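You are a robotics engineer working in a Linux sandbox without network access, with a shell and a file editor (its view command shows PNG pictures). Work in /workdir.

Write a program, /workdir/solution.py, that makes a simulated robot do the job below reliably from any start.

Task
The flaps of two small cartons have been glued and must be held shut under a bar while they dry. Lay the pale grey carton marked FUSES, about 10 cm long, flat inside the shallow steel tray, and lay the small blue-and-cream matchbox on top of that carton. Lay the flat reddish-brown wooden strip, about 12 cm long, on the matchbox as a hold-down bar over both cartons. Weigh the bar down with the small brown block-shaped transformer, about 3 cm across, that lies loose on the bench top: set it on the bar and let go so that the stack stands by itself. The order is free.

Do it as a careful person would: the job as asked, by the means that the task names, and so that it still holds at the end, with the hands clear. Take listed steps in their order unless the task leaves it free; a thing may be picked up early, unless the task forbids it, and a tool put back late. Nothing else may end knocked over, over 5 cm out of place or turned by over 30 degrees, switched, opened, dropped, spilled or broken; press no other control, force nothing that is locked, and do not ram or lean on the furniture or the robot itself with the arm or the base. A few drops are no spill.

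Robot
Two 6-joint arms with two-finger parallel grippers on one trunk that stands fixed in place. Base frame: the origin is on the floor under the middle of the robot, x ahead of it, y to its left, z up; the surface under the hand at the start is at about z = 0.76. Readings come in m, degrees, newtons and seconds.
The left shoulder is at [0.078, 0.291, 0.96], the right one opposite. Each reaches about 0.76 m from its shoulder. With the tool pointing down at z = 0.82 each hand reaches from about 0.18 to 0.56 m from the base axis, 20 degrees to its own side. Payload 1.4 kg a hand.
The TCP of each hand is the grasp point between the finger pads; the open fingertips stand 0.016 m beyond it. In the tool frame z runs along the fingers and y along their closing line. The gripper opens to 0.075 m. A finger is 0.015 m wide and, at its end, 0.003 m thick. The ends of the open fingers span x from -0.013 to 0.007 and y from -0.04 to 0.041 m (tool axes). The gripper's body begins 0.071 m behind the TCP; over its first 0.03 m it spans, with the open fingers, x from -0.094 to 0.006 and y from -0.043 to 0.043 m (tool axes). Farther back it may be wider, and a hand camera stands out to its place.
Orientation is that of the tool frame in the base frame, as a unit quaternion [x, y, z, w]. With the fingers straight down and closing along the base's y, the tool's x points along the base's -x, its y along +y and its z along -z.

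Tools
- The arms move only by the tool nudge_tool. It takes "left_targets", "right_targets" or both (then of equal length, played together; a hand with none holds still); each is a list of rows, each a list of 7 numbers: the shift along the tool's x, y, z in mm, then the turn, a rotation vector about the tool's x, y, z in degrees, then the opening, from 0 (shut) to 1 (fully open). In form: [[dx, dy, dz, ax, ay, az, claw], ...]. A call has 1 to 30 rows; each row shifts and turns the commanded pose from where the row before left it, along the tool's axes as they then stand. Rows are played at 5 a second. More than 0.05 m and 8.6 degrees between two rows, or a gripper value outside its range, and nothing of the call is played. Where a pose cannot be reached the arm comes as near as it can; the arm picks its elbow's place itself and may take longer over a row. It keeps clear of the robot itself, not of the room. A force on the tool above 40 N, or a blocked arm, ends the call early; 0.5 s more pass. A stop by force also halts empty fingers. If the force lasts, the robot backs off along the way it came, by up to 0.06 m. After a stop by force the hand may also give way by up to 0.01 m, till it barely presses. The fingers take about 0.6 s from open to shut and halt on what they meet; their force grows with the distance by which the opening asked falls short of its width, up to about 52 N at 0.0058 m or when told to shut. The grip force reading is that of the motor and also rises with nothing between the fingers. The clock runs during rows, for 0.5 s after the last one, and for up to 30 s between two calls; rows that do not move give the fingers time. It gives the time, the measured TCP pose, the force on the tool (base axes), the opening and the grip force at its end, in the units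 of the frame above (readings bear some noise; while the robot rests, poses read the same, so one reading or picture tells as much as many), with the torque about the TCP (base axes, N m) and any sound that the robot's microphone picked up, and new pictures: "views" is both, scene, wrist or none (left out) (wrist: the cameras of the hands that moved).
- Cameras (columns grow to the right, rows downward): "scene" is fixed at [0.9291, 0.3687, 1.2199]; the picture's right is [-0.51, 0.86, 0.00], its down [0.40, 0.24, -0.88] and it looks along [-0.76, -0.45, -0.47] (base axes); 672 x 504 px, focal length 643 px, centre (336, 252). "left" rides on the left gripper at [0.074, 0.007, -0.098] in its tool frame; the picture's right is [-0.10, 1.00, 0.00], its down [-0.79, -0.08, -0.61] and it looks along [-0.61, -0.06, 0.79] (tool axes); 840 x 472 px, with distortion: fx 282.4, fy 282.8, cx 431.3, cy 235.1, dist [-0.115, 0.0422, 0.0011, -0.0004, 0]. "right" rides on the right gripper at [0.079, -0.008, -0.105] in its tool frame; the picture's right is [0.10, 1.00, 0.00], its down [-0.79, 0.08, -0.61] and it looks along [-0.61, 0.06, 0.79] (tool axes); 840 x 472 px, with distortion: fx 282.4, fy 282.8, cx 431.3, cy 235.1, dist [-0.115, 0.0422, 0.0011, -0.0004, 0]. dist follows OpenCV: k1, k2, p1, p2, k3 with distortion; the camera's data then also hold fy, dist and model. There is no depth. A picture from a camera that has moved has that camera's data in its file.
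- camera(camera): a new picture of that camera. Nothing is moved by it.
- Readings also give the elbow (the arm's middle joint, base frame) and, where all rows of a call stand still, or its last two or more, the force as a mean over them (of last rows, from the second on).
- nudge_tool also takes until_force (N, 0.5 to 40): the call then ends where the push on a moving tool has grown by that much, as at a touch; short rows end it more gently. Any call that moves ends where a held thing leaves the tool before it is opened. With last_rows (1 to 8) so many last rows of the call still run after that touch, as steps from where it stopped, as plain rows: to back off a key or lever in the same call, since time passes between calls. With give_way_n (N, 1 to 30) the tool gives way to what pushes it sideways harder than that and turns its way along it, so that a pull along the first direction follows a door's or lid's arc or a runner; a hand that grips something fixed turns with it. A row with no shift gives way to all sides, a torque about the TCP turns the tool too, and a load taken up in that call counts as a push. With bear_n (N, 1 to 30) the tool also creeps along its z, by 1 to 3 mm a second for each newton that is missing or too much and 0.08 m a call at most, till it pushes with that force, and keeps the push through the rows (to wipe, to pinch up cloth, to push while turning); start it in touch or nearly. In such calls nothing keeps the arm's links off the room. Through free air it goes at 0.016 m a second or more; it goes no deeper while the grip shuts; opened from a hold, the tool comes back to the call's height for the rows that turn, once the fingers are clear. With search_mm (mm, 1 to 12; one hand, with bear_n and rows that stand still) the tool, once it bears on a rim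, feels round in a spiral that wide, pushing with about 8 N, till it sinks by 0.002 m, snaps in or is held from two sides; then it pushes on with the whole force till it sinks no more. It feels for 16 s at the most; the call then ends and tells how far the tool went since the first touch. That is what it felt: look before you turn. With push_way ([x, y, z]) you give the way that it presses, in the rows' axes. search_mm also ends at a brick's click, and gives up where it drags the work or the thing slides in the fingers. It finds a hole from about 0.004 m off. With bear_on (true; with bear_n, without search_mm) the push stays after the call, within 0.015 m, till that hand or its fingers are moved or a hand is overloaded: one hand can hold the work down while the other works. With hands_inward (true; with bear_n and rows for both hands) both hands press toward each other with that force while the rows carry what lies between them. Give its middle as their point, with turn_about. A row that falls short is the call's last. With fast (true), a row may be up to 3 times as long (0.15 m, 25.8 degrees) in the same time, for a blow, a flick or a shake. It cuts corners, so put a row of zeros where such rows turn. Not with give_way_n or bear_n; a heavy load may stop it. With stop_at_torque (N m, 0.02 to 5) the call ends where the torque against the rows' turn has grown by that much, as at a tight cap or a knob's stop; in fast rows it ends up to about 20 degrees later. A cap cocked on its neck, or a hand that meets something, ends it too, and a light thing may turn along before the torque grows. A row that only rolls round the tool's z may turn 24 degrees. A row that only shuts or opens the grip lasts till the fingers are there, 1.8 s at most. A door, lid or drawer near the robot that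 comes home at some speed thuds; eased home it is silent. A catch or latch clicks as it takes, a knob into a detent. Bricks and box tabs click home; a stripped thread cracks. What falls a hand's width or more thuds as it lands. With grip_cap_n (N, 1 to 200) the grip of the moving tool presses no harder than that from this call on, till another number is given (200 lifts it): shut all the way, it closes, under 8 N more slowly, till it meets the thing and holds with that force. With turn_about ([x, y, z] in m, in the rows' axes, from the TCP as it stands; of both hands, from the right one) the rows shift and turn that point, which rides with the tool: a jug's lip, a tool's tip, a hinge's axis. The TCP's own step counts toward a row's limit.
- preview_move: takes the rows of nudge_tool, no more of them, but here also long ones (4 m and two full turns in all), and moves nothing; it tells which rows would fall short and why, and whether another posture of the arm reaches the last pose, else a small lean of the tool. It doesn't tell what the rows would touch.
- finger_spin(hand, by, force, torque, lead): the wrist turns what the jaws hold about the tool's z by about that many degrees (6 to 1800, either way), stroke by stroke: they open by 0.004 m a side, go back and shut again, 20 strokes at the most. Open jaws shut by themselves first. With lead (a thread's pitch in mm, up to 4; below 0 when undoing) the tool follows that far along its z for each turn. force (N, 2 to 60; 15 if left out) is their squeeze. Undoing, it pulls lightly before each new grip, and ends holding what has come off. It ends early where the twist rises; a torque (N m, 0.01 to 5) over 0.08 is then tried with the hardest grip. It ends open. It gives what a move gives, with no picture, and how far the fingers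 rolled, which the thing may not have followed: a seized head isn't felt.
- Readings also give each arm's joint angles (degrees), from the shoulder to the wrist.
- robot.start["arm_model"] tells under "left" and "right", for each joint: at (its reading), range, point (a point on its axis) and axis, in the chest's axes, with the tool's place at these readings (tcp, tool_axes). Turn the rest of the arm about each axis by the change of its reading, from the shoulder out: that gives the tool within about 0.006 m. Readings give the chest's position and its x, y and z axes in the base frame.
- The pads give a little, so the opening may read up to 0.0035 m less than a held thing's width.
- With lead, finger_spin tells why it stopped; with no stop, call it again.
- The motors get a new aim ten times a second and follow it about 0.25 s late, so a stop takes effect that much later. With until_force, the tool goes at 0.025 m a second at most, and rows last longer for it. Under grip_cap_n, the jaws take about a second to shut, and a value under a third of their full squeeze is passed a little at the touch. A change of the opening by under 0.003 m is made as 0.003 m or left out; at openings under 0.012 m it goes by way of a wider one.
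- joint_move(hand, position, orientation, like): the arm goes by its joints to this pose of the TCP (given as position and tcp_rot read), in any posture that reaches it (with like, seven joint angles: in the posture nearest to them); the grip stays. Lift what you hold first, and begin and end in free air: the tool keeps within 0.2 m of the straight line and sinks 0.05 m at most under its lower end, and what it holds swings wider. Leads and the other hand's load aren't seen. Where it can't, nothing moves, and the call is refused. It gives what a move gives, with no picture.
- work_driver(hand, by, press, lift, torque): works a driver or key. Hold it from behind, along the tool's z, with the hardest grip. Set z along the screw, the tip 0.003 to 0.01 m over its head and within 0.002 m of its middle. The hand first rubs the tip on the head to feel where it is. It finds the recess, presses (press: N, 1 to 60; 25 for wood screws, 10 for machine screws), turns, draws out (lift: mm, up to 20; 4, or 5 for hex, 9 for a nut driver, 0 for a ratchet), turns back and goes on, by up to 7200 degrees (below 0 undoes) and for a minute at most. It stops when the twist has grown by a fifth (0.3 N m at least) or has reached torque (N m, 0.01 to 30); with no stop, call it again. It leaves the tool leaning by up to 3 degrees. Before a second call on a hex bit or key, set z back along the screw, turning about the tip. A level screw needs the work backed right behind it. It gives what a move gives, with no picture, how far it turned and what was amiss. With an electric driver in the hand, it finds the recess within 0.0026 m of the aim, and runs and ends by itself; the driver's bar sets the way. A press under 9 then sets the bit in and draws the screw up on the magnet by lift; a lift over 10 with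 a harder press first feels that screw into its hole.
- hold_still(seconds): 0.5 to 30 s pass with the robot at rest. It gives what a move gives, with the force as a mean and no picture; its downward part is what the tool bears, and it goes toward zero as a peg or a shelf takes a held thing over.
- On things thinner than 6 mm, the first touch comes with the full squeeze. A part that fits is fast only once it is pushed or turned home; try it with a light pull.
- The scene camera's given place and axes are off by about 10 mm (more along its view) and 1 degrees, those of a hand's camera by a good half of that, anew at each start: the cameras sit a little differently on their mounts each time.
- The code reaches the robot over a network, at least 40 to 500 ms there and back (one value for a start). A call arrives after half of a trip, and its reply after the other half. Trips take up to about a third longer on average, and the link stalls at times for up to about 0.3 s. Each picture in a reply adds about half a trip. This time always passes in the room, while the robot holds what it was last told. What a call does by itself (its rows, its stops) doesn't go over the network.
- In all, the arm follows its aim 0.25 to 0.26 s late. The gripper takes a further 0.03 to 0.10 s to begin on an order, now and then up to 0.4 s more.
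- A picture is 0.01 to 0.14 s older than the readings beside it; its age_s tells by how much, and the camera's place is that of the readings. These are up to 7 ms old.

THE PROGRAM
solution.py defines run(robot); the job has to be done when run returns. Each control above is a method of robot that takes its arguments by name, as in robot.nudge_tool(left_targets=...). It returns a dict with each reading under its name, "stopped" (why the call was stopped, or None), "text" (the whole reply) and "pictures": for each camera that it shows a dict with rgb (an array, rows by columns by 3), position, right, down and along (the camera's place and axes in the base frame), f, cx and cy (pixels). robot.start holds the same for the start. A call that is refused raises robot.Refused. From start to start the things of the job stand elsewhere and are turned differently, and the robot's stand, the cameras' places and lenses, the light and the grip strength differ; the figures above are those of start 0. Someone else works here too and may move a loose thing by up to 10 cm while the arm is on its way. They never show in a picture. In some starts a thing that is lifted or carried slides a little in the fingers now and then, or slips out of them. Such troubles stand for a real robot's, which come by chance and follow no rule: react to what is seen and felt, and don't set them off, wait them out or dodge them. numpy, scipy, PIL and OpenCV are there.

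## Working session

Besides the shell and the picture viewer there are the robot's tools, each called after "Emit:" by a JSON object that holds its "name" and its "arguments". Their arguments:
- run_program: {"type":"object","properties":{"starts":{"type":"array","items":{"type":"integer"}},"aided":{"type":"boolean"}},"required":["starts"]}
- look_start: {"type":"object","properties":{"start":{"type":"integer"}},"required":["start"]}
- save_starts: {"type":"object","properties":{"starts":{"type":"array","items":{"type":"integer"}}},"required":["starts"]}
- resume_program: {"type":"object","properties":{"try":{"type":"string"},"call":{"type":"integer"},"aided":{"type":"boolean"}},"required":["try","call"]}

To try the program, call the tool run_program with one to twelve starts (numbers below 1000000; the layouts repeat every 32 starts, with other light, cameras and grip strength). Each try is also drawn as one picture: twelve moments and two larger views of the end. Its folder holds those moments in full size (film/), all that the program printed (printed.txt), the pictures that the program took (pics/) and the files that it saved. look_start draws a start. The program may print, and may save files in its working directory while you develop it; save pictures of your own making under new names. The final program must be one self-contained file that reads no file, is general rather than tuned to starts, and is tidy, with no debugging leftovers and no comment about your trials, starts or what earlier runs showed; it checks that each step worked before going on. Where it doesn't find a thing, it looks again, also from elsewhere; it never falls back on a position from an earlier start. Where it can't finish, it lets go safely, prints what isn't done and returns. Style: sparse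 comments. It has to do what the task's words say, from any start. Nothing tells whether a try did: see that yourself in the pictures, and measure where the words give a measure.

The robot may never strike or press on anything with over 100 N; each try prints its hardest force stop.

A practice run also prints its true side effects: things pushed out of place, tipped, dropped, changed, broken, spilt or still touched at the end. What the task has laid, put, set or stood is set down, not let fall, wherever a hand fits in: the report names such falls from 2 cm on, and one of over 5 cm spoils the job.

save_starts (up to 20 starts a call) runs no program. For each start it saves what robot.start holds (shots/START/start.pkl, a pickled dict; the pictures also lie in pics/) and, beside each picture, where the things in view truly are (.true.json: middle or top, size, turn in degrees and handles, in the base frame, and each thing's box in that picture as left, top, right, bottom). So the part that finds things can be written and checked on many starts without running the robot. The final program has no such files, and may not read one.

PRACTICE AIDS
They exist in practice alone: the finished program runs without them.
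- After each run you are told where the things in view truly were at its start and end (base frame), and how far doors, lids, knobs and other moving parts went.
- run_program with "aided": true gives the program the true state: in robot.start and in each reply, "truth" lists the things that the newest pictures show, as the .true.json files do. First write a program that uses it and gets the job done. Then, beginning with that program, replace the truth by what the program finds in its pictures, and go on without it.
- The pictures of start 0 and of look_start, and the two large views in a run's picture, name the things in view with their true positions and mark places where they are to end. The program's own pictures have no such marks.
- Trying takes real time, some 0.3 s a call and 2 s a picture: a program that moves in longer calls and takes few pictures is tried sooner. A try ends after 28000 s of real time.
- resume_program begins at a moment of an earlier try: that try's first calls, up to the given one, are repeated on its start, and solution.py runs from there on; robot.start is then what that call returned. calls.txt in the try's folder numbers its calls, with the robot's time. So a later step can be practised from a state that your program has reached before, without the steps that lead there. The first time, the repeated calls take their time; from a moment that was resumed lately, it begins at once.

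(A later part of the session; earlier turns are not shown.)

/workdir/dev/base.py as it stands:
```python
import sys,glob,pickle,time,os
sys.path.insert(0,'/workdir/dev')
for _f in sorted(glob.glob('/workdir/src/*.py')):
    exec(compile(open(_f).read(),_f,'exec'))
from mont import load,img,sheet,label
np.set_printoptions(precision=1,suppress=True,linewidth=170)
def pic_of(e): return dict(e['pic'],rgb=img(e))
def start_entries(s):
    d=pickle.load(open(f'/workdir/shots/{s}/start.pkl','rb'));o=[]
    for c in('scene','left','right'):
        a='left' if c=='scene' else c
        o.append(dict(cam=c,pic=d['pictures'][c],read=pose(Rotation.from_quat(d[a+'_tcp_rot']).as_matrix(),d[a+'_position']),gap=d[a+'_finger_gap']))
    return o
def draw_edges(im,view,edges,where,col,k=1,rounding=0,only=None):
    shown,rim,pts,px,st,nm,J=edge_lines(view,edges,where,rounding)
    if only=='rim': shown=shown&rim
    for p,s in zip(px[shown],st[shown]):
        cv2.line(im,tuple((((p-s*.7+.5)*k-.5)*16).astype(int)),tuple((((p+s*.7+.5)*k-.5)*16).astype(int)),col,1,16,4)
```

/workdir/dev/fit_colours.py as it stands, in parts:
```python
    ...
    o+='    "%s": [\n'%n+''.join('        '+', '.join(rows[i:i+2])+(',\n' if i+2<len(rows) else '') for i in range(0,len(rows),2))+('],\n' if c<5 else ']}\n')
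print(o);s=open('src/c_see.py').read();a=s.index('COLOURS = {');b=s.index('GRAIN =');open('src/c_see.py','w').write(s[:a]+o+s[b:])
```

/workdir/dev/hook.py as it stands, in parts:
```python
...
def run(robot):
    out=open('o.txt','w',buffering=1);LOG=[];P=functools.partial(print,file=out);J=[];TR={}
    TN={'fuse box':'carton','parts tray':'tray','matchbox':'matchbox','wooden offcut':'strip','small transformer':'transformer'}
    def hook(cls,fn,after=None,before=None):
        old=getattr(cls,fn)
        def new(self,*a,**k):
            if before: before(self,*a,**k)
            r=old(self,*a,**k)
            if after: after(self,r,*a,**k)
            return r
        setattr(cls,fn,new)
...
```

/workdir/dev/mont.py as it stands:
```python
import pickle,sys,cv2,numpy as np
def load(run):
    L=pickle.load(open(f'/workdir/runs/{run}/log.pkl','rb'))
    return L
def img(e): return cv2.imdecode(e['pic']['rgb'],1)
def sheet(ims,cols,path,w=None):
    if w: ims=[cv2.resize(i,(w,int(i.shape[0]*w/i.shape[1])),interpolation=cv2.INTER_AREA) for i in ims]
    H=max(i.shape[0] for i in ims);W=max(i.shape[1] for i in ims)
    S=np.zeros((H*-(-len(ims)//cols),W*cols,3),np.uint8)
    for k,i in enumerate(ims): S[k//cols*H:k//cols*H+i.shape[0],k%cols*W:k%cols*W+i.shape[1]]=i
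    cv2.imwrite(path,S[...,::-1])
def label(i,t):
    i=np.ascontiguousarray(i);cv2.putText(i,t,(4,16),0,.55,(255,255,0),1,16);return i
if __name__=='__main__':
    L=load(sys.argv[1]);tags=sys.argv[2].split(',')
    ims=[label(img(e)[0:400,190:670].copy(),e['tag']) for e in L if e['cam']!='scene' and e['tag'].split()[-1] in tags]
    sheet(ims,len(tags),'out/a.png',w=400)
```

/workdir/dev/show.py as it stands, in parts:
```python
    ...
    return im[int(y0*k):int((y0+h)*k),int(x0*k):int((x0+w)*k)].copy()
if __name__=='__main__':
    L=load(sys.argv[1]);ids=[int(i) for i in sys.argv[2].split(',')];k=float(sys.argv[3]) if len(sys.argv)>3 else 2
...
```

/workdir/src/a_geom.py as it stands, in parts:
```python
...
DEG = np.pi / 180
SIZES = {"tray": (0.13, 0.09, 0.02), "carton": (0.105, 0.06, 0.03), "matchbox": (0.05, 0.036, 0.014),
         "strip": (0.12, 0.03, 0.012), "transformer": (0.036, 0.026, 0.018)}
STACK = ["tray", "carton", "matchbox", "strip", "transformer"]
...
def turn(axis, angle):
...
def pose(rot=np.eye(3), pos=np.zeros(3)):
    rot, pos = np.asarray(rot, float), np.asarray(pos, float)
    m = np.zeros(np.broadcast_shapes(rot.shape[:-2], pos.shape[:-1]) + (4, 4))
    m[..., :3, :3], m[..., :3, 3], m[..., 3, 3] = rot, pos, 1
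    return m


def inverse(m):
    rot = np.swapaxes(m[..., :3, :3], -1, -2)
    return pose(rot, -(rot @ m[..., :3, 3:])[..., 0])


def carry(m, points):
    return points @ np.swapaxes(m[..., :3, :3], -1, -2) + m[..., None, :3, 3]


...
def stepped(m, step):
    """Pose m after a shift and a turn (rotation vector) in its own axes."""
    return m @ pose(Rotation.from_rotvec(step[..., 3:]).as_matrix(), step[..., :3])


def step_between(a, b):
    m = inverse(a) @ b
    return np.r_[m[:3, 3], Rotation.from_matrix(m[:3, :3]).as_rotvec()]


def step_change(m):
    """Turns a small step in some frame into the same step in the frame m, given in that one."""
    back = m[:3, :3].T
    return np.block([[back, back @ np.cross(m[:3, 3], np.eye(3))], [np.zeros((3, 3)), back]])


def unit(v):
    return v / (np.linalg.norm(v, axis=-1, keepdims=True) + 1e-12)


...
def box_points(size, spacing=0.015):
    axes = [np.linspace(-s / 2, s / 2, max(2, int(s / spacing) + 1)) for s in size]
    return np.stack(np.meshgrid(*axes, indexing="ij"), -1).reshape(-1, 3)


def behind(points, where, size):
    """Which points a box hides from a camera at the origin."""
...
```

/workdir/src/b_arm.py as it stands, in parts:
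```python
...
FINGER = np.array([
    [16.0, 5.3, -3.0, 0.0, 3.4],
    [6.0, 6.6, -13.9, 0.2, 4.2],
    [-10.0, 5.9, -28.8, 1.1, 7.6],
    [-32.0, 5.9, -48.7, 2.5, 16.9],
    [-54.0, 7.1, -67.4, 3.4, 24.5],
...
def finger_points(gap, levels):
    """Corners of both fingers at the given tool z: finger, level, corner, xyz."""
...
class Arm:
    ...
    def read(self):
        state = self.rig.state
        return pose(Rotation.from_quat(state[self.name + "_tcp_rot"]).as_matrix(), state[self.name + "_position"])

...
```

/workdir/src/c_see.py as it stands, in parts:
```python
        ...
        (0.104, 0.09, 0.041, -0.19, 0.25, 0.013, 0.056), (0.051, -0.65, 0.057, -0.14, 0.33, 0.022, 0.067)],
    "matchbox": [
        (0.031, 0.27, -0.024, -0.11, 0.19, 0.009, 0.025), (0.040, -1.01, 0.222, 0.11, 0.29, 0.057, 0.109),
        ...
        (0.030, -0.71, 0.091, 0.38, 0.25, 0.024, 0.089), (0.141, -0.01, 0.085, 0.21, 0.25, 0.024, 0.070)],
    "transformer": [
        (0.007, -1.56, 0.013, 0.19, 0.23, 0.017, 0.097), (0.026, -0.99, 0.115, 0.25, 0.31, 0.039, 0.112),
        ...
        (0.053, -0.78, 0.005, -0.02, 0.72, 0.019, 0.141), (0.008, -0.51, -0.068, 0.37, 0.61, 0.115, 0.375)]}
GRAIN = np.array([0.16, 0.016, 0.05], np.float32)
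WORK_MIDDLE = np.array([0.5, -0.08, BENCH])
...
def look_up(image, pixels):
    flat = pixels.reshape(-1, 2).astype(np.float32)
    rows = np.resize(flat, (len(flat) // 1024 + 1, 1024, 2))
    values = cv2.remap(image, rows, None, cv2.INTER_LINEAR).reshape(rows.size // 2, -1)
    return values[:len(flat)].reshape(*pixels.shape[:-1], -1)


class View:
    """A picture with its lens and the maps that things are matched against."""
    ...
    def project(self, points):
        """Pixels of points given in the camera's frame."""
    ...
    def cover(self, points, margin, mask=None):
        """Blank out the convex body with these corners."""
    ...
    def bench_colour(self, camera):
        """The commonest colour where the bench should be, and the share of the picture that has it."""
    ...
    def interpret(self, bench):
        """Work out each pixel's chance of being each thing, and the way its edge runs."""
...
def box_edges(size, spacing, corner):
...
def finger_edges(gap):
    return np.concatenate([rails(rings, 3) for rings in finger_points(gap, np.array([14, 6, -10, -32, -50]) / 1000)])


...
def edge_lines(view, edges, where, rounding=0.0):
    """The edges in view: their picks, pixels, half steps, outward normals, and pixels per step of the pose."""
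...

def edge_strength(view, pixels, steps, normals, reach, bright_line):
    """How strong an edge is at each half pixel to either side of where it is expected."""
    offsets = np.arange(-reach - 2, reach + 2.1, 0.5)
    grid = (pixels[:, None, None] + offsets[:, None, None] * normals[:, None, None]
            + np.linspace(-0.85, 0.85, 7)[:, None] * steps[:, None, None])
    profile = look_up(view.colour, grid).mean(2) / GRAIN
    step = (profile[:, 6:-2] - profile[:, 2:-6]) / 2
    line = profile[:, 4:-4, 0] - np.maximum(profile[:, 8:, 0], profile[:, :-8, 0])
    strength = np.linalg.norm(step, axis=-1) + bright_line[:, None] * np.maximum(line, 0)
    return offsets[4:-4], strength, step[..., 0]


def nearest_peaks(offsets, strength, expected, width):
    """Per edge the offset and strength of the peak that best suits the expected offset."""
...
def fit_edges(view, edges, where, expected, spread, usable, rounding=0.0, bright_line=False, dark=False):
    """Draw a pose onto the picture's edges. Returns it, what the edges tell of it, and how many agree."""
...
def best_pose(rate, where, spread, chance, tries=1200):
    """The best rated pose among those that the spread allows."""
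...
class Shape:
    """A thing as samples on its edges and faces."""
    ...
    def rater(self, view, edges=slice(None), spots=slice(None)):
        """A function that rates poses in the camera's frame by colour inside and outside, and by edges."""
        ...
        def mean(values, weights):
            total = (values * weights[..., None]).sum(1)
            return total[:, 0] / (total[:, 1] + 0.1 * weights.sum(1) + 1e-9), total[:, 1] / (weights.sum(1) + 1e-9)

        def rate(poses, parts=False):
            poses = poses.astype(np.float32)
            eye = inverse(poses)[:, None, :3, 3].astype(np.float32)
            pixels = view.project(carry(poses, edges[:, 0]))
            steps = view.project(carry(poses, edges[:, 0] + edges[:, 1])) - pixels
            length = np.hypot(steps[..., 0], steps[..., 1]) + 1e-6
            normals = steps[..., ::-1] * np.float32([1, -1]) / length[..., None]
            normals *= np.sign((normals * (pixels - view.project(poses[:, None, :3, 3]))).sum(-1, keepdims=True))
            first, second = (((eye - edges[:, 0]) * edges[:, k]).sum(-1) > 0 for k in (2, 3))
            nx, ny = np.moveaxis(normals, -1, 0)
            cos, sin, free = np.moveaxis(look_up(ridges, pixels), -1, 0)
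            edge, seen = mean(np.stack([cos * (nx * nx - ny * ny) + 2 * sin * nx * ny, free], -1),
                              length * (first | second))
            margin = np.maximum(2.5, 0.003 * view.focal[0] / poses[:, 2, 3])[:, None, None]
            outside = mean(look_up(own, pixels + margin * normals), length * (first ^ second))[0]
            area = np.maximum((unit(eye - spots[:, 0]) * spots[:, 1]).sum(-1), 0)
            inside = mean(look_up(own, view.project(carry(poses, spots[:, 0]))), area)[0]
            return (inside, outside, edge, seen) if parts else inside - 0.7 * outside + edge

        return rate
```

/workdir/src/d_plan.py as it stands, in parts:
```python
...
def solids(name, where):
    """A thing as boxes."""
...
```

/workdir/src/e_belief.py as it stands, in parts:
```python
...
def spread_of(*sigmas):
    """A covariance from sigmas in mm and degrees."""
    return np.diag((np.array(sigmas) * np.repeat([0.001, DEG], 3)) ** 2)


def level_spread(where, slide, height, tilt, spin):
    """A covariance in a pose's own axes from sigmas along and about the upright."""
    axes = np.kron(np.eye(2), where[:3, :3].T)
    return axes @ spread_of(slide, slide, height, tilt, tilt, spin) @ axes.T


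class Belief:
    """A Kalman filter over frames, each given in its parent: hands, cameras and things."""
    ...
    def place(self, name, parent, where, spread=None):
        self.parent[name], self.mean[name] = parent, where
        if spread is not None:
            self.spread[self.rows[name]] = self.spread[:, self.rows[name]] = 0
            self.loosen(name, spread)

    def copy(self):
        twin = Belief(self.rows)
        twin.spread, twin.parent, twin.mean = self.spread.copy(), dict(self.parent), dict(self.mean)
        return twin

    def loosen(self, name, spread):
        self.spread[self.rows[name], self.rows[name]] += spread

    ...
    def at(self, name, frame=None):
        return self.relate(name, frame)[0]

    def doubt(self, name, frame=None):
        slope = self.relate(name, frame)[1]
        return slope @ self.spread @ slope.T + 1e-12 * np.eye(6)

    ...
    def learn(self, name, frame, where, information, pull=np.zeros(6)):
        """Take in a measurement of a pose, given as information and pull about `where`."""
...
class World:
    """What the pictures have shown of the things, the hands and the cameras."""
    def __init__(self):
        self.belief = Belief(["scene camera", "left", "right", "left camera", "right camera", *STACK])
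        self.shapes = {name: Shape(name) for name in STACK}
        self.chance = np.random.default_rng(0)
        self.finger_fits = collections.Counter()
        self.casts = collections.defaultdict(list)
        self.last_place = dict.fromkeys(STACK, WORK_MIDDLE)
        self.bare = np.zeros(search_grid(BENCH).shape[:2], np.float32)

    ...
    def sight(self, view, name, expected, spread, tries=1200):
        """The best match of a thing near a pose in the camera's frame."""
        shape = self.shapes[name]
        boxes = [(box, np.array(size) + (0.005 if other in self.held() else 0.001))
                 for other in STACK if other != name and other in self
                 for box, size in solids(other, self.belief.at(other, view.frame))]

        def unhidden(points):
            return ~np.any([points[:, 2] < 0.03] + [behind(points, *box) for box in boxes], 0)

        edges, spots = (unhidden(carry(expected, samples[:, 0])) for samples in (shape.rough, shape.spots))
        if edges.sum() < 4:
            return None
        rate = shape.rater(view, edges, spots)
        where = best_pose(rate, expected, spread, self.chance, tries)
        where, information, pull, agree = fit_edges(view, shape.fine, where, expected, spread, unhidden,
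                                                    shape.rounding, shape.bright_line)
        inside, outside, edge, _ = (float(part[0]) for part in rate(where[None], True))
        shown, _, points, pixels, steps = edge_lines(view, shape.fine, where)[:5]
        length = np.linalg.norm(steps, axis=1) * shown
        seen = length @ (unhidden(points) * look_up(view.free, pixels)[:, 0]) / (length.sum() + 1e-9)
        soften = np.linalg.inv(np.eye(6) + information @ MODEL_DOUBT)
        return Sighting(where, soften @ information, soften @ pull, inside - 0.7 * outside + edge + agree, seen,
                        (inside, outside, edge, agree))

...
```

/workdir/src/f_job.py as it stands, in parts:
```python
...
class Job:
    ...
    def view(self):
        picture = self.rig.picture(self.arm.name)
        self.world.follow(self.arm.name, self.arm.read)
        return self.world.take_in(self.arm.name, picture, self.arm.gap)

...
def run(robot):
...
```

View /workdir/out/a.png

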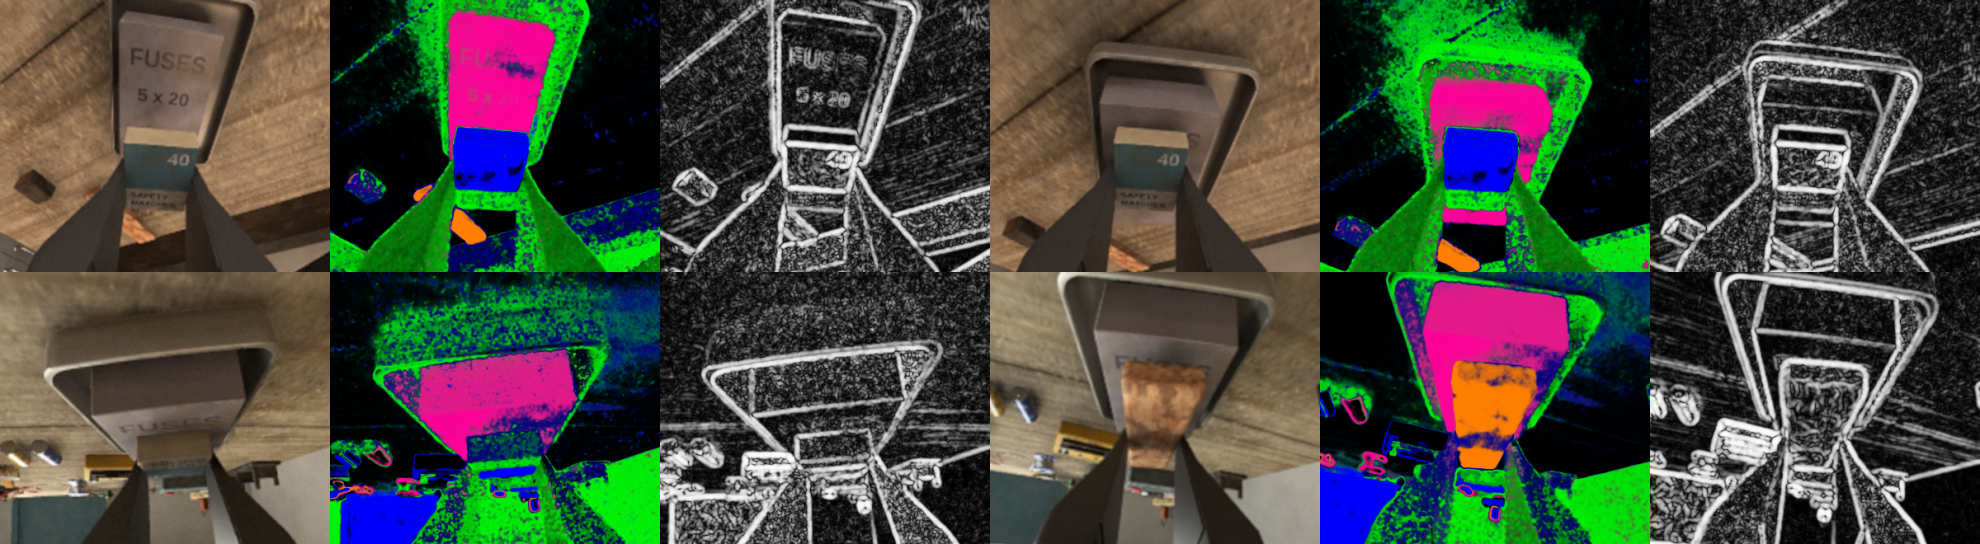

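```bash
cd /workdir; python - <<'E'
import re
s=open('src/c_see.py').read()
old=s[s.index("            margin = np.maximum(2.5"):s.index("        return rate\n")]
new='''            margin = np.maximum(2.5, 0.002 * view.focal[0] / poses[:, 2, 3])[:, None, None]
            within, outside = (mean(look_up(own, pixels + side * margin * normals), length * (first ^ second))[0]
                               for side in (-1, 1))
            area = np.maximum((unit(eye - spots[:, 0]) * spots[:, 1]).sum(-1), 0)
            inside = mean(look_up(own, view.project(carry(poses, spots[:, 0]))), area)[0]
            if parts:
                return inside, within, outside, edge, seen
            return WT[0] * inside + WT[1] * within - WT[2] * outside + WT[3] * edge

'''
s=s.replace(old,new).replace("GRAIN = np","WT = [0.5, 0.7, 0.9, 0.8]\nGRAIN = np",1)
open('src/c_see.py','w').write(s)
s=open('src/e_belief.py').read()
s=s.replace("        inside, outside, edge, _ = (float(part[0]) for part in rate(where[None], True))\n","")
s=s.replace("inside - 0.7 * outside + edge + agree, seen,\n                        (inside, outside, edge, agree))","float(rate(where[None])[0] + agree), seen,\n                        (*(float(part[0]) for part in rate(where[None], True)), agree))")
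open('src/e_belief.py','w').write(s)
E
cat > dev/truecam.py <<'E'
# fit the true camera of every logged picture against the true things; cache in out/cams.pkl
from base import *
import json,multiprocessing as mp
cv2.setNumThreads(1)
TN={'fuse box':'carton','parts tray':'tray','matchbox':'matchbox','wooden offcut':'strip','small transformer':'transformer'}
SH={n:Shape(n) for n in STACK}
def truth_poses(tr):
    return {TN[t['name']]:(pose(turn(2,(t['yaw']+(0 if TN[t['name']] in('tray','strip') else 90))*DEG),t['centre']),t.get('tilt',0)) for t in tr if t['name'] in TN}
def entries(run):
    if run.startswith('shot'):
        s=int(run[4:]);o=start_entries(s);T={}
        for e in o: T.update(truth_poses(json.load(open(f'/workdir/shots/{s}/pics/000_{e["cam"]}.true.json'))['things']))
        return [dict(e,tag='start',held=None,T=T) for e in o]
    o=[];T={}
    for e in load(run):
        if 'belief' in e: o.append(dict(e,held=next((n for n,p in e['belief']['parent'].items() if n in STACK and p in('left','right')),None)));continue
        T=dict(T,**truth_poses(e['truth']));o.append(dict(e,T=T))
    return o
def view_of(e): return View(e['pic'] if e['pic']['rgb'].ndim==3 else pic_of(e))
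def cover_hand(v,hand,gap,margin=2.5):
    for f in finger_points(gap,FINGER[:,0]):
        for a in range(len(f)-1): v.cover(carry(hand,f[a:a+2].reshape(-1,3)),margin)
    v.cover(carry(hand,box_points((.1,.13,.03),1)+[-.043,0,-.078]),margin)
RUNS=[f'shot{s}' for s in range(20)]+[r[14:] for r in sorted(glob.glob('/workdir/runs/00[369]_*'))]
def fit_mount(B,v,cam,gap,rng,first):
    E=finger_edges(gap);W=B.at(cam,cam+' camera');S=B.doubt(cam,cam+' camera');w=W
    if first:
        sh,rim,pts,px,st,nm,J=edge_lines(v,E,W);k=sh&rim&(px[:,1]<350);L=v.colour[...,0].copy()
        def rate(P):
            uv=v.project(carry(P,E[k,0]));return 2*np.clip(look_up(L,uv+2.5*nm[k])-look_up(L,uv-2.5*nm[k]),-.2,.6)[...,0].mean(1)
        w=best_pose(rate,W,S,rng)
    w,I,p,ag=fit_edges(v,E,w,W,S,lambda p:v.project(p)[:,1]<350,dark=True)
    if ag>.45: B.learn(cam,cam+' camera',w,I,p)
    return ag
def work(run):
    es=entries(run);rng=np.random.default_rng(0);out=[]
    B=Belief(['scene camera','left','right','left camera','right camera',*STACK]);last={};done={};casts={}
    for e in es:
        c=e['cam']
        if c=='scene' or e['held'] or (done.get(c,0)>=4): continue
        if e['tag'].split()[-1] not in('start','survey','hover','parked') and 'belief' not in e: continue
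        v=view_of(e)
        if c+' camera' not in B.mean:
            B.place(c+' read',None,e['read']);B.place(c,c+' read',np.eye(4),spread_of(6,6,6,3,3,3));B.place(c+' camera',c,inverse(e['read'])@v.stated,spread_of(4,4,7,.6,.6,.6))
        done[c]=done.get(c,0)+(fit_mount(B,v,c,e['gap'],rng,not done.get(c))>.45)
    for e in es:
        c=e['cam'];v=view_of(e);cam=c+' camera'
        if c=='scene':
            if cam not in B.mean: B.place(cam,None,v.stated,spread_of(10,10,18,1,1,1))
        else:
            B.place(c+' read',None,e['read'])
            d=step_between(last.get(c,e['read']),e['read']);m=min(1,np.linalg.norm(d[:3])/.15+np.linalg.norm(d[3:])/1.5)
            B.loosen(c,spread_of(*[1+5*m]*3,*[.5+2*m]*3));last[c]=e['read']
            cover_hand(v,B.at(c,cam),e['gap'])
        T={n:w for n,(w,tilt) in e['T'].items()}
        for n,w in T.items(): B.place(n,None,w,spread_of(.4,.4,.4,.2,.2,.4))
        bench,share=v.bench_colour(B.at(cam));casts.setdefault(c,[]).append([*bench[1:],share**3+1e-9]);k=np.array(casts[c]);bench[1:]=np.average(k[:,:2],0,k[:,2])
        v.interpret(bench);res={};R={};C=B.at(cam)
        for n in STACK:
            if n not in T or n==e['held'] or e['T'][n][1]>1: continue
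            W=B.at(n,cam);sh=SH[n]
            if W[2,3]<.05 or np.abs(W[:2,3]/W[2,3]).max()>1.8: continue
            boxes=[(b,np.array(s)+(.006 if o==e['held'] else .001)) for o in T if o!=n for b,s in solids(o,B.at(o,cam))]
            us=lambda p,boxes=boxes:~np.any([behind(p,b,s) for b,s in boxes]+[np.zeros(len(p),bool)],0)
            ke,ks=us(carry(W,sh.rough[:,0])),us(carry(W,sh.spots[:,0]))
            if ke.sum()<6: continue
            rate=sh.rater(v,ke,ks)
            if rate(W[None],True)[-1][0]>.35: R[n]=(rate,us)
        if R:
            C=best_pose(lambda P:sum(r(inverse(P)@T[n]) for n,(r,_) in R.items())/len(R)**.5,C,B.doubt(cam),rng,900)
            B0=B.copy();B.learn(cam,None,C,np.linalg.inv(spread_of(1,1,1,.4,.4,.4)));fits={}
            for n,(rate,us) in R.items():
                W=B.at(n,cam);w,I,p,ag=fit_edges(v,SH[n].fine,W,W,B.doubt(n,cam),us,SH[n].rounding,SH[n].bright_line)
                res[n]=(ag,*[float(x[0]) for x in rate(w[None],True)])
                if ag>.4 and res[n][4]>.25: fits[n]=(w,I,p)
            B=B0
            for n,f in fits.items(): B.learn(n,cam,*f)
        out.append(dict(cam=B.at(cam),E=B.mean.get(c),mount=B.mean[cam],bench=bench,share=share,res=res,doubt=np.sqrt(np.diag(B.doubt(cam if c=='scene' else c)))))
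    return out
if __name__=='__main__':
    with mp.Pool(2) as P: R=dict(zip(RUNS,P.map(work,RUNS,1)))
    pickle.dump(R,open('/workdir/out/cams.pkl','wb'))
    for n in STACK:
        for sc in(0,1):
            a=np.array([o['res'][n] for r in R for o in R[r] if n in o['res'] and (o['E'] is None)==sc])
            print(n,'scene' if sc else 'wrist',len(a),*[f'{k} '+str((np.percentile(a[:,i],[5,25,50])*100).astype(int)) for i,k in enumerate(['agree','in','within','out','edge'])])
E
cd dev; export OMP_NUM_THREADS=1 OPENBLAS_NUM_THREADS=1; time python truecam.py
```

```text
tray wrist 540 agree [54 65 72] in [18 32 45] within [ 0 38 61] out [0 0 7] edge [46 55 61]
tray scene 263 agree [45 60 67] in [34 41 52] within [11 48 64] out [0 0 2] edge [57 68 73]
carton wrist 448 agree [45 57 64] in [56 69 77] within [49 67 76] out [0 0 2] edge [41 54 61]
carton scene 209 agree [61 70 77] in [36 63 73] within [28 63 72] out [0 0 1] edge [40 53 63]
matchbox wrist 389 agree [49 60 68] in [ 0 55 72] within [ 5 54 68] out [0 1 2] edge [55 64 70]
matchbox scene 206 agree [52 72 78] in [ 4 48 60] within [ 2 59 68] out [0 0 2] edge [44 67 70]
strip wrist 382 agree [48 57 61] in [66 78 85] within [60 74 81] out [0 0 0] edge [45 55 62]
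strip scene 231 agree [57 65 69] in [40 72 75] within [45 69 78] out [0 0 0] edge [38 63 69]
transformer wrist 362 agree [38 46 51] in [39 54 61] within [37 52 60] out [0 1 3] edge [41 50 55]
transformer scene 239 agree [57 64 69] in [47 55 63] within [37 52 62] out [0 2 3] edge [61 65 68]
real	2m14.533s
user	4m10.777s
sys	0m3.717s
```

```bash
cd /workdir/dev; cat > bench1.py <<'E'
# local optima near the truth, with their score parts
from truecam import *
C=pickle.load(open('/workdir/out/cams.pkl','rb'))
def prepared(e,o):
    v=view_of(e);v.frame='cam';W=World();W.belief=Belief(STACK)
    W.belief.place('cam',None,o['cam'])
    if e['cam']!='scene': cover_hand(v,inverse(o['mount']),e['gap'])
    v.interpret(o['bench']);W.belief.place('left',None,np.eye(4))
    for n,(w,t) in e['T'].items(): W.belief.place(n,'left' if n==e['held'] else None,w)
    return W,v
def work2(run):
    rng=np.random.default_rng(1);out=[]
    for i,(e,o) in enumerate(zip(entries(run),C[run])):
        if rng.random()>.5 or (e['cam']!='scene' and max(o['doubt'][:3])>.0025): continue
        W,v=prepared(e,o)
        for n in o['res']:
            T=W[n];w0=W.belief.at(n,'cam')
            if v.focal[0]*np.sqrt(SIZES[n][0]*SIZES[n][1])/np.linalg.norm(w0[:3,3])<25: continue
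            base=step_change(w0)@spread_of(.7,.7,.7,.2,.2,.2)@step_change(w0).T+spread_of(*[.1]*6);R=[]
            for k in range(6):
                d=np.r_[rng.normal(0,[.009,.009,0]),0,0,rng.normal(0,5*DEG)]*(k>0)
                s=W.sight(v,n,stepped(w0,d),base+level_spread(T,*((10,.05,.05,8) if k>3 else (2,.05,.05,2))),1200 if k>3 else 300)
                if s is None: R.append([np.nan]*10);continue
                er=step_between(w0,s.where);R.append([np.linalg.norm(er[:3])*1e3,abs(er[5])/DEG,s.seen,s.merit,*s.parts])
            out.append((run,i,n,e['cam']=='scene',np.array(R)))
    return out
if __name__=='__main__':
    with mp.Pool(2) as P: R=sum(P.map(work2,RUNS[20:],1),[])
    pickle.dump(R,open('/workdir/out/bench1.pkl','wb'))
E
cat > bench1b.py <<'E'
import pickle,numpy as np
R=pickle.load(open('/workdir/out/bench1.pkl','rb'))
def ev(w,show=False):
    tot=0
    for n in['tray','carton','matchbox','strip','transformer']:
      for sc in(0,1):
        m=[];tr=[];wide=[];bad=[]
        for run,i,nn,s,a in R:
            if nn!=n or s!=sc or not a[0,2]>.3: continue
            me=a[:,[4,5,6,7,9]]@w;t=(a[:,0]<3)&(a[:,1]<4);f=((a[:,0]>5)|(a[:,1]>8))&(a[:,2]>.25)
            wide+=list(~f[4:])
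            if t.any() and f.any(): m.append(me[t].max()-me[f].max());tr.append(me[t].max());bad+=[(run[4:],i)]*int(m[-1]<0)
        m=np.array(m);tot+=(m<.05*np.abs(w).sum()/3.9).sum()
        if show: print(n,'scene' if sc else 'wrist',len(m),'lost',(m<0).sum(),'margin',np.percentile(m,[3,10,50]).round(2),'true',np.percentile(tr,[3,10,50]).round(2),'wide ok %.2f'%np.mean(wide),bad[:6])
    return tot
print('old',ev(np.array([1,0,-.7,1,1])));print(ev(np.array([.5,.7,-.9,.8,1]),True))
for w in([.5,1,-1,.8,.5],[.5,1,-1.5,.8,.5],[.5,.7,-1.5,.8,1],[1,1,-1.5,1,.5],[.3,1,-1,1,0],[.5,1,-2,1,1]): print(w,ev(np.array(w)))
E
export OMP_NUM_THREADS=1 OPENBLAS_NUM_THREADS=1; time python bench1.py; python bench1b.py
```

```text
old 220
tray wrist 182 lost 39 margin [-0.28 -0.13  0.26] true [1.37 1.45 1.75] wide ok 0.76 [('start0', 27), ('start0', 28), ('start0', 42), ('start0', 48), ('start13', 2), ('start19', 13)]
tray scene 101 lost 31 margin [-0.33 -0.11  0.11] true [1.33 1.69 1.96] wide ok 0.77 [('start0', 45), ('start0', 50), ('start0', 59), ('start13', 17), ('start13', 59), ('start19', 31)]
carton wrist 126 lost 9 margin [-0.1   0.07  0.69] true [1.65 1.73 1.97] wide ok 0.91 [('start19', 20), ('start19', 34), ('start11', 20), ('start11', 61), ('start14', 34), ('start16', 47)]
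carton scene 71 lost 4 margin [-0.03  0.01  0.16] true [1.49 1.64 2.08] wide ok 0.89 [('start11', 4), ('start6', 23), ('start6', 30), ('start6', 44)]
matchbox wrist 89 lost 4 margin [-0.03  0.09  0.8 ] true [1.12 1.49 2.01] wide ok 0.92 [('start11', 7), ('start14', 10), ('start16', 47), ('start9', 43)]
matchbox scene 52 lost 8 margin [-0.04 -0.01  0.08] true [1.69 1.85 2.12] wide ok 0.85 [('start0', 8), ('start13', 3), ('start13', 17), ('start11', 4), ('start11', 16), ('start18', 35)]
strip wrist 131 lost 8 margin [-0.07  0.04  0.42] true [1.77 1.87 2.08] wide ok 0.95 [('start19', 47), ('start18', 52), ('start6', 20), ('start9', 42), ('start1', 53), ('start3', 20)]
strip scene 86 lost 13 margin [-0.06 -0.01  0.06] true [1.34 1.94 2.21] wide ok 0.91 [('start0', 10), ('start13', 17), ('start19', 52), ('start11', 23), ('start14', 44), ('start16', 11)]
transformer wrist 83 lost 8 margin [-0.11  0.01  0.6 ] true [1.47 1.53 1.69] wide ok 0.96 [('start19', 34), ('start8', 35), ('start14', 27), ('start16', 33), ('start16', 36), ('start1', 15)]
transformer scene 51 lost 12 margin [-0.08 -0.07  0.08] true [1.64 1.72 1.99] wide ok 0.98 [('start13', 43), ('start16', 39), ('start2', 2), ('start2', 6), ('start2', 20), ('start2', 60)]
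234
[0.5, 1, -1, 0.8, 0.5] 272
[0.5, 1, -1.5, 0.8, 0.5] 284
[0.5, 0.7, -1.5, 0.8, 1] 247
[1, 1, -1.5, 1, 0.5] 291
[0.3, 1, -1, 1, 0] 317
[0.5, 1, -2, 1, 1] 259
real	2m15.978s
user	4m23.328s
sys	0m1.303s
```

```bash
cd /workdir/dev; cat > bench1c.py <<'E'
from bench1 import *
R=pickle.load(open('/workdir/out/bench1.pkl','rb'));n=sys.argv[1];sc=int(sys.argv[2]);ims=[];rng=np.random.default_rng(int(sys.argv[3]) if len(sys.argv)>3 else 0);bad=[]
for run,i,nn,s,a in R:
    if nn!=n or s!=sc or not a[0,2]>.3: continue
    me=a[:,3];t=(a[:,0]<3)&(a[:,1]<4);f=((a[:,0]>5)|(a[:,1]>8))&(a[:,2]>.25)
    if f.any() and (not t.any() or me[t].max()<me[f].max()): bad.append((run,i,a))
for k in sorted(rng.permutation(len(bad))[:8]):
    run,i,a=bad[k];e=entries(run)[i];W,v=prepared(e,C[run][i]);w0=W.belief.at(n,'cam')
    base=step_change(w0)@spread_of(.7,.7,.7,.2,.2,.2)@step_change(w0).T+spread_of(*[.1]*6)
    s0=W.sight(v,n,w0,base);s=W.sight(v,n,w0,base+level_spread(W[n],10,.05,.05,8))
    z=4 if sc else 1.25;im=cv2.resize(img(e),None,fx=z,fy=z,interpolation=cv2.INTER_CUBIC);draw_edges(im,v,SH[n].fine,s.where,(255,0,0),z);draw_edges(im,v,SH[n].fine,w0,(0,255,0),z)
    c=np.clip(v.project(w0[:3,3])*z-[240,200],0,np.array(im.shape[1::-1])-[480,400]).astype(int)
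    ims.append(label(im[c[1]:c[1]+400,c[0]:c[0]+480].copy(),'%s %d %.2f %.2f'%(run,i,s0.merit,s.merit)))
sheet(ims,4,'../out/a.png');print(len(bad))
E
python bench1c.py tray 0
```

```text
47
```

View /workdir/out/a.png

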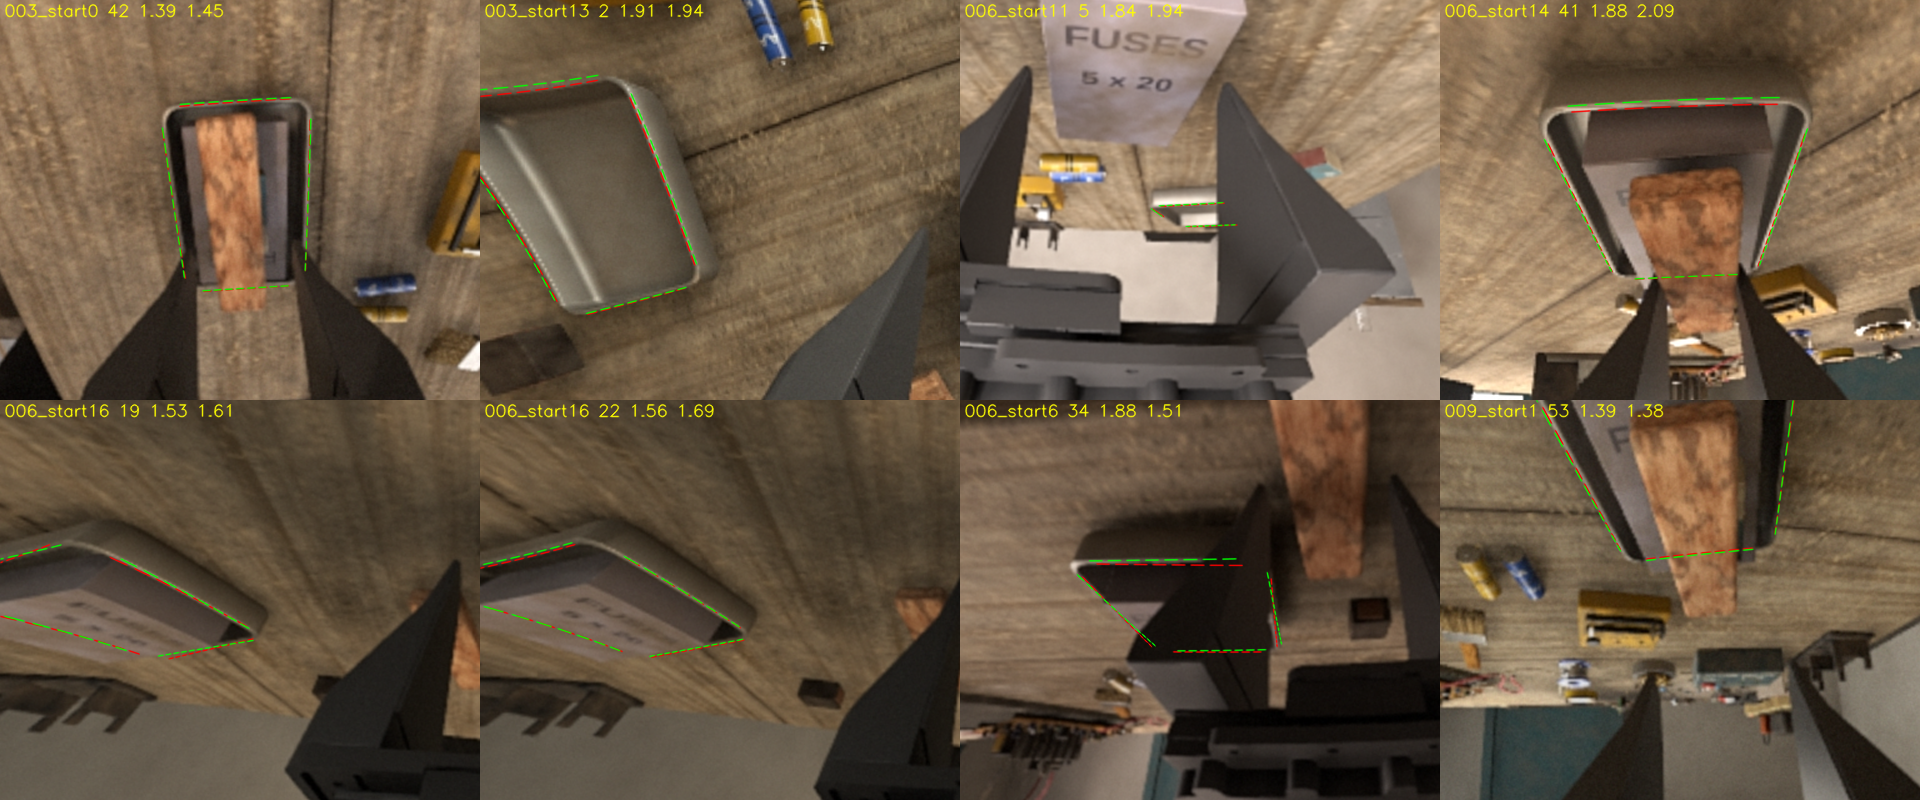

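```bash
cd /workdir; sed -n '/^64s/,/^116s/p' runs/009_start3/o.txt | sed 's/np.float64//g' | cut -c1-150; cd dev; python show.py 009_start3 15,16,17,18,21,22 1.3
```

```text
64s #41 put carton
    15 r  carto+ 1.70/1.94 v0.8 strip+ 1.95/1.94 v0.5 match+ 2.05/2.03 v0.8 trans+ 1.23/1.69 v0.4
      holds [ 3.5 -1.1 20.4] tilt 3.9 gap 0.0594
    16 r  carto+ 1.72/1.90 v0.8 tray+ 1.76/1.79 v0.5 strip+ 1.75/1.86 v0.3 match+ 1.92/2.03 v0.6 trans+ 1.53/1.74 v0.4
      holds [13.5 -0.5 15.4] tilt 5.1 gap 0.0594
    17 r  carto+ 1.71/1.88 v0.8 strip+ 1.66/1.69 v0.3 match+ 2.10/2.11 v0.8 trans+ 1.54/1.55 v0.5
      holds [15.2 -1.1 14.6] tilt 3.3 gap 0.0594
    18 r  carto+ 1.47/2.01 v0.8 match+ 2.12/2.17 v0.6 trans+ 1.20/1.02 v0.3
      holds [11.2 -2.  10. ] tilt 1.4 gap 0.0594
   lined [ 2.  -0.4  7.7] [ 0.7 -1.2 -0.1] E [ 8.7 -4.3 -1.1 -1.   2.4 -0.7]
   down 84s #51 True [ 1.3 -1.9 26.2]
   UPSET 84s #51 the hand met something on its way down
84s #51 recover 
    20 s  carto+ 0.46/1.62 v1.0 tray+ 2.04/2.07 v0.7 strip+ 2.24/2.24 v1.0 trans+ 1.91/2.02 v1.0
    20 r  carto+ 2.21/2.22 v0.8 tray+ 1.94/2.01 v0.6 strip+ 1.88/2.05 v0.3 match+ 2.15/2.10 v1.0 trans+ 1.34/1.05 v0.3
86s #54 put carton
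    21 r  carto+ 2.04/2.07 v0.8 match+ 2.36/2.39 v0.8
      holds [-7.1 -0.2 22.5] tilt 2.9 gap 0.0594
    22 r  carto+ 2.16/2.10 v0.8 tray+ 1.33/1.35 v0.6 match+ 2.30/2.32 v0.8
      holds [-6.9 -0.2 21.9] tilt 0.7 gap 0.0594
    23 r  carto+ 2.19/2.20 v0.8 tray+ 1.31/1.33 v0.6 match+ 2.32/2.33 v0.8 trans? 0.63/1.24 v0.3
      holds [-6.8 -0.2 21.6] tilt 0.2 gap 0.0594
   lined [-0.5 -0.6 -0.2] [ 0.2 -0.   0. ] E [-3.2 -0.3 -2.7  0.1  0.7 -0.3]
   down 112s #67 True [2.4 5.7 6.7]
    24 r  tray+ 2.17/2.14 v1.0 carto+ 1.51/1.51 v1.0 match+ 2.27/2.26 v1.0 trans+ 1.71/1.68 v0.6
   placed True [ 4.8 10.  -0. ] twist 1 true [5. 6. 9.]
116s #71 take matchbox
```

View /workdir/out/a.png

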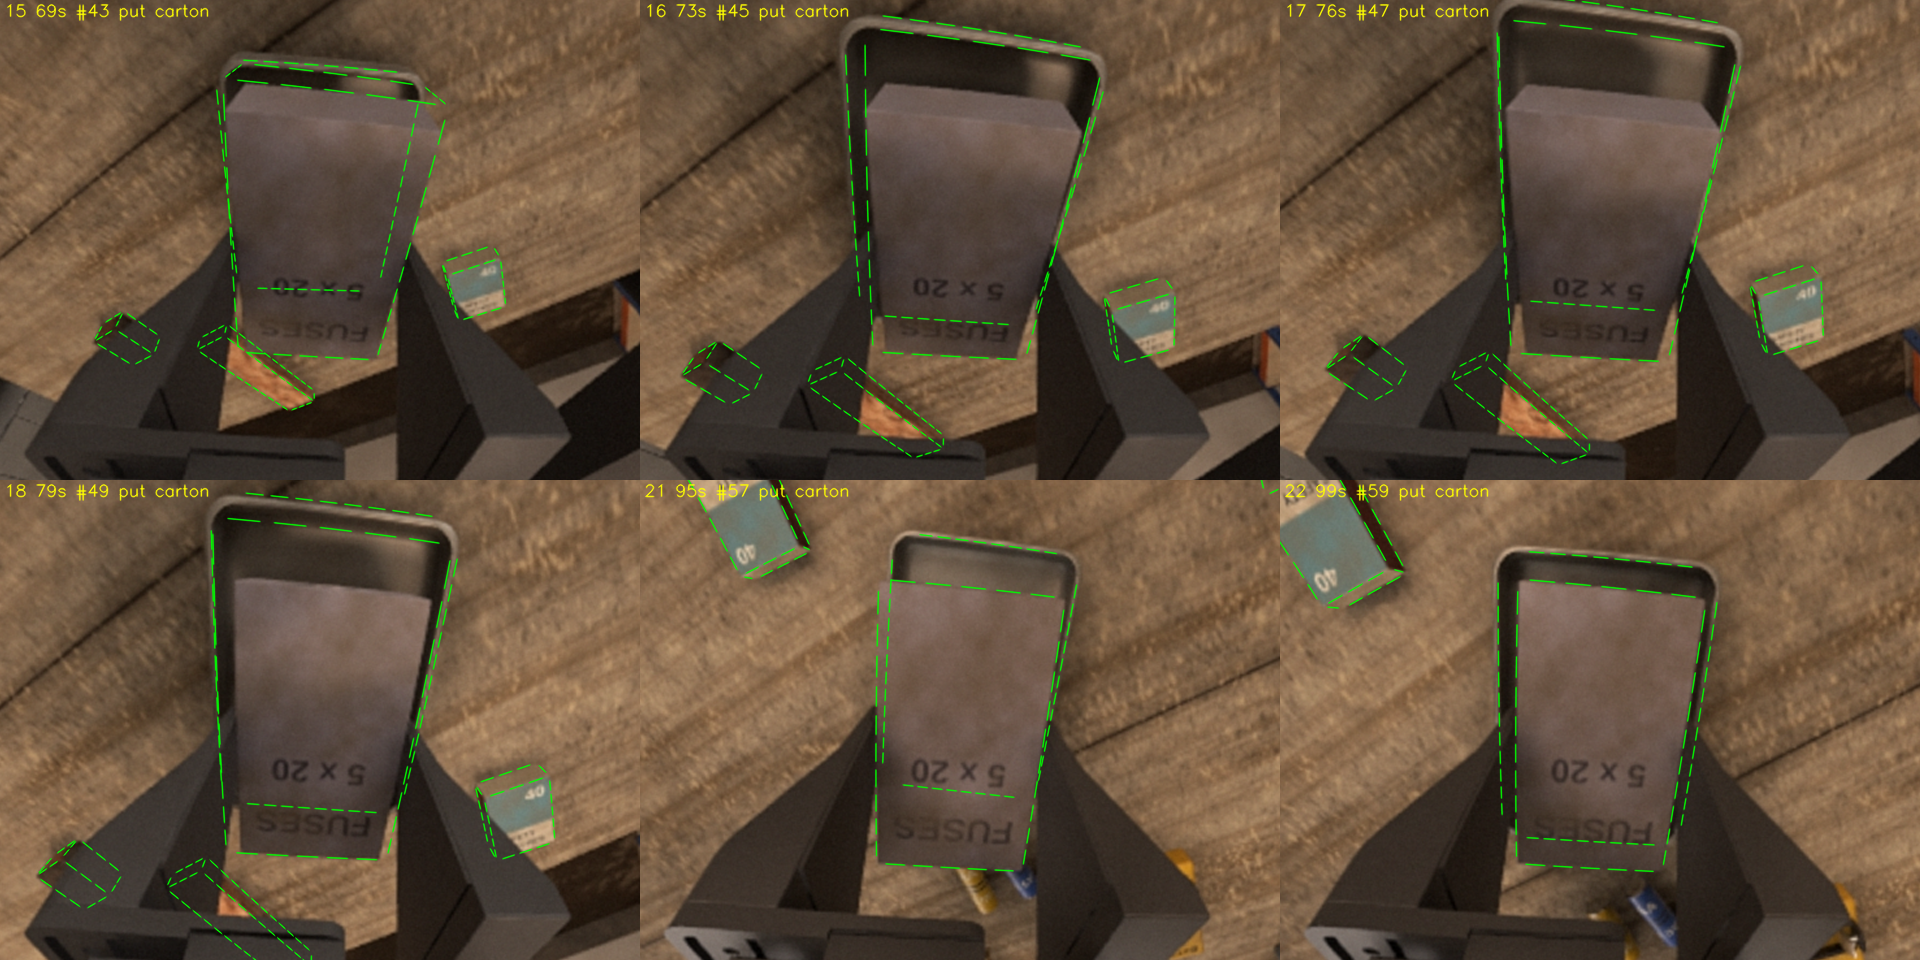

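```bash
cd /workdir/dev; cat > t_rim.py <<'E'
from bench1 import *
UP=np.array([0,0,1.])
size=np.array(SIZES['tray'])-.003;rim=box_edges(size,.011,.011);rim=rim[rim[:,0,2]>.49*size[2]];side=rim[:,2]+rim[:,3]-UP;rim[:,2],rim[:,3]=side+.02*UP,-side+.02*UP
def w3(run):
    out=[]
    for i,(e,o) in enumerate(zip(entries(run),C[run])):
        if i%2 or 'tray' not in o['res'] or len(o['res'])<3 or (e['cam']!='scene' and max(o['doubt'][:3])>.002): continue
        W,v=prepared(e,o);w=W.belief.at('tray','cam');sh,r,pts,px,st,nm,J=edge_lines(v,rim,w,.0015)
        boxes=[(b,np.array(s)+.003) for n in e['T'] if n!='tray' for b,s in solids(n,W.belief.at(n,'cam'))]
        k=sh&~np.any([behind(pts,*b) for b in boxes],0)&(look_up(v.free,px)[:,0]>.9)
        if k.sum()<3: continue
        sc=np.linalg.norm(J[k,:3],axis=1)/1e3;out_=J[k,:3]/sc[:,None]/1e3
        for bl in(0,1):
            off,S,_=edge_strength(v,px[k],st[k],nm[k],8,np.full(k.sum(),bl));f,m=nearest_peaks(off,S,np.zeros(k.sum()),3.)
            out+=list(np.c_[np.full(k.sum(),e['cam']=='scene'),np.full(k.sum(),bl),f/sc,m,(out_*side[k]).sum(1),out_[:,2],sc])
    return out
with mp.Pool(2) as P: A=np.array(sum(P.map(w3,RUNS[20:],1),[]))
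np.set_printoptions(precision=2)
for s in(0,1):
  for bl in(0,1):
    for lo,hi in((-1,-.7),(-.7,0),(0,.7),(.7,1)):
      for a,b in((0,1.5),(1.5,9)):
        k=(A[:,0]==s)&(A[:,1]==bl)&(A[:,4]>lo)&(A[:,4]<hi)&(A[:,6]>a)&(A[:,6]<b)
        if k.sum()>50: print('scene' if s else 'wrist','line',bl,(lo,hi),'px/mm',a,k.sum(),'off mm',np.percentile(A[k,2],[10,25,50,75,90]),'strength',np.percentile(A[k,3],[25,50]))
E
export OMP_NUM_THREADS=1 OPENBLAS_NUM_THREADS=1; python t_rim.py
```

```text
wrist line 0 (-1, -0.7) px/mm 0 283 off mm [-1.89 -0.75 -0.01  0.48  0.84] strength [1.22 1.69]
wrist line 0 (-1, -0.7) px/mm 1.5 680 off mm [-1.1  -0.77 -0.29  0.31  0.6 ] strength [1.53 2.15]
wrist line 0 (-0.7, 0) px/mm 0 514 off mm [-1.19 -0.52  0.21  0.88  1.25] strength [1.14 1.52]
wrist line 0 (-0.7, 0) px/mm 1.5 471 off mm [-0.58 -0.3   0.09  0.46  0.77] strength [1.44 2.07]
wrist line 0 (0, 0.7) px/mm 0 326 off mm [-1.69 -1.33 -0.33  0.32  1.04] strength [1.07 1.33]
wrist line 0 (0, 0.7) px/mm 1.5 117 off mm [-1.37 -0.49 -0.04  0.28  0.52] strength [0.93 1.11]
wrist line 0 (0.7, 1) px/mm 0 815 off mm [-2.87 -2.44 -1.93 -0.12  0.46] strength [1.34 2.05]
wrist line 0 (0.7, 1) px/mm 1.5 1281 off mm [-2.08 -1.69 -0.65  0.19  0.45] strength [1.01 1.51]
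wrist line 1 (-1, -0.7) px/mm 0 283 off mm [-1.84 -1.39 -0.47  0.32  0.74] strength [1.41 1.94]
wrist line 1 (-1, -0.7) px/mm 1.5 680 off mm [-1.15 -0.83 -0.34  0.28  0.6 ] strength [1.57 2.18]
wrist line 1 (-0.7, 0) px/mm 0 514 off mm [-1.02 -0.77 -0.4   0.3   1.  ] strength [1.3  1.66]
wrist line 1 (-0.7, 0) px/mm 1.5 471 off mm [-0.75 -0.47  0.    0.3   0.62] strength [1.5 2.1]
wrist line 1 (0, 0.7) px/mm 0 326 off mm [-1.65 -1.05 -0.2   0.33  0.95] strength [1.09 1.36]
wrist line 1 (0, 0.7) px/mm 1.5 117 off mm [-1.04 -0.43 -0.1   0.11  0.34] strength [0.97 1.38]
wrist line 1 (0.7, 1) px/mm 0 815 off mm [-2.38 -1.42 -0.56 -0.13  0.25] strength [1.52 1.99]
wrist line 1 (0.7, 1) px/mm 1.5 1281 off mm [-1.47 -0.77 -0.32 -0.03  0.23] strength [1.27 1.73]
scene line 0 (-1, -0.7) px/mm 0 726 off mm [-1.52 -1.17 -0.23  0.22  0.94] strength [2.35 3.02]
scene line 0 (-0.7, 0) px/mm 0 1075 off mm [-1.26 -0.49  0.27  0.52  1.05] strength [2.82 3.61]
scene line 0 (0, 0.7) px/mm 0 434 off mm [-1.43 -1.31 -1.05 -0.58  0.47] strength [2.12 2.87]
scene line 0 (0.7, 1) px/mm 0 740 off mm [-3.18 -2.46 -1.63 -0.75 -0.15] strength [2.53 3.31]
scene line 1 (-1, -0.7) px/mm 0 726 off mm [-2.33 -1.63 -0.87 -0.31 -0.01] strength [3.63 4.44]
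scene line 1 (-0.7, 0) px/mm 0 1075 off mm [-1.17 -0.78 -0.46 -0.06  0.24] strength [3.24 4.65]
scene line 1 (0, 0.7) px/mm 0 434 off mm [-1.19 -0.92 -0.66 -0.39 -0.08] strength [2.43 3.14]
scene line 1 (0.7, 1) px/mm 0 740 off mm [-2.59 -1.95 -1.39 -0.9  -0.49] strength [3.16 4.05]
```

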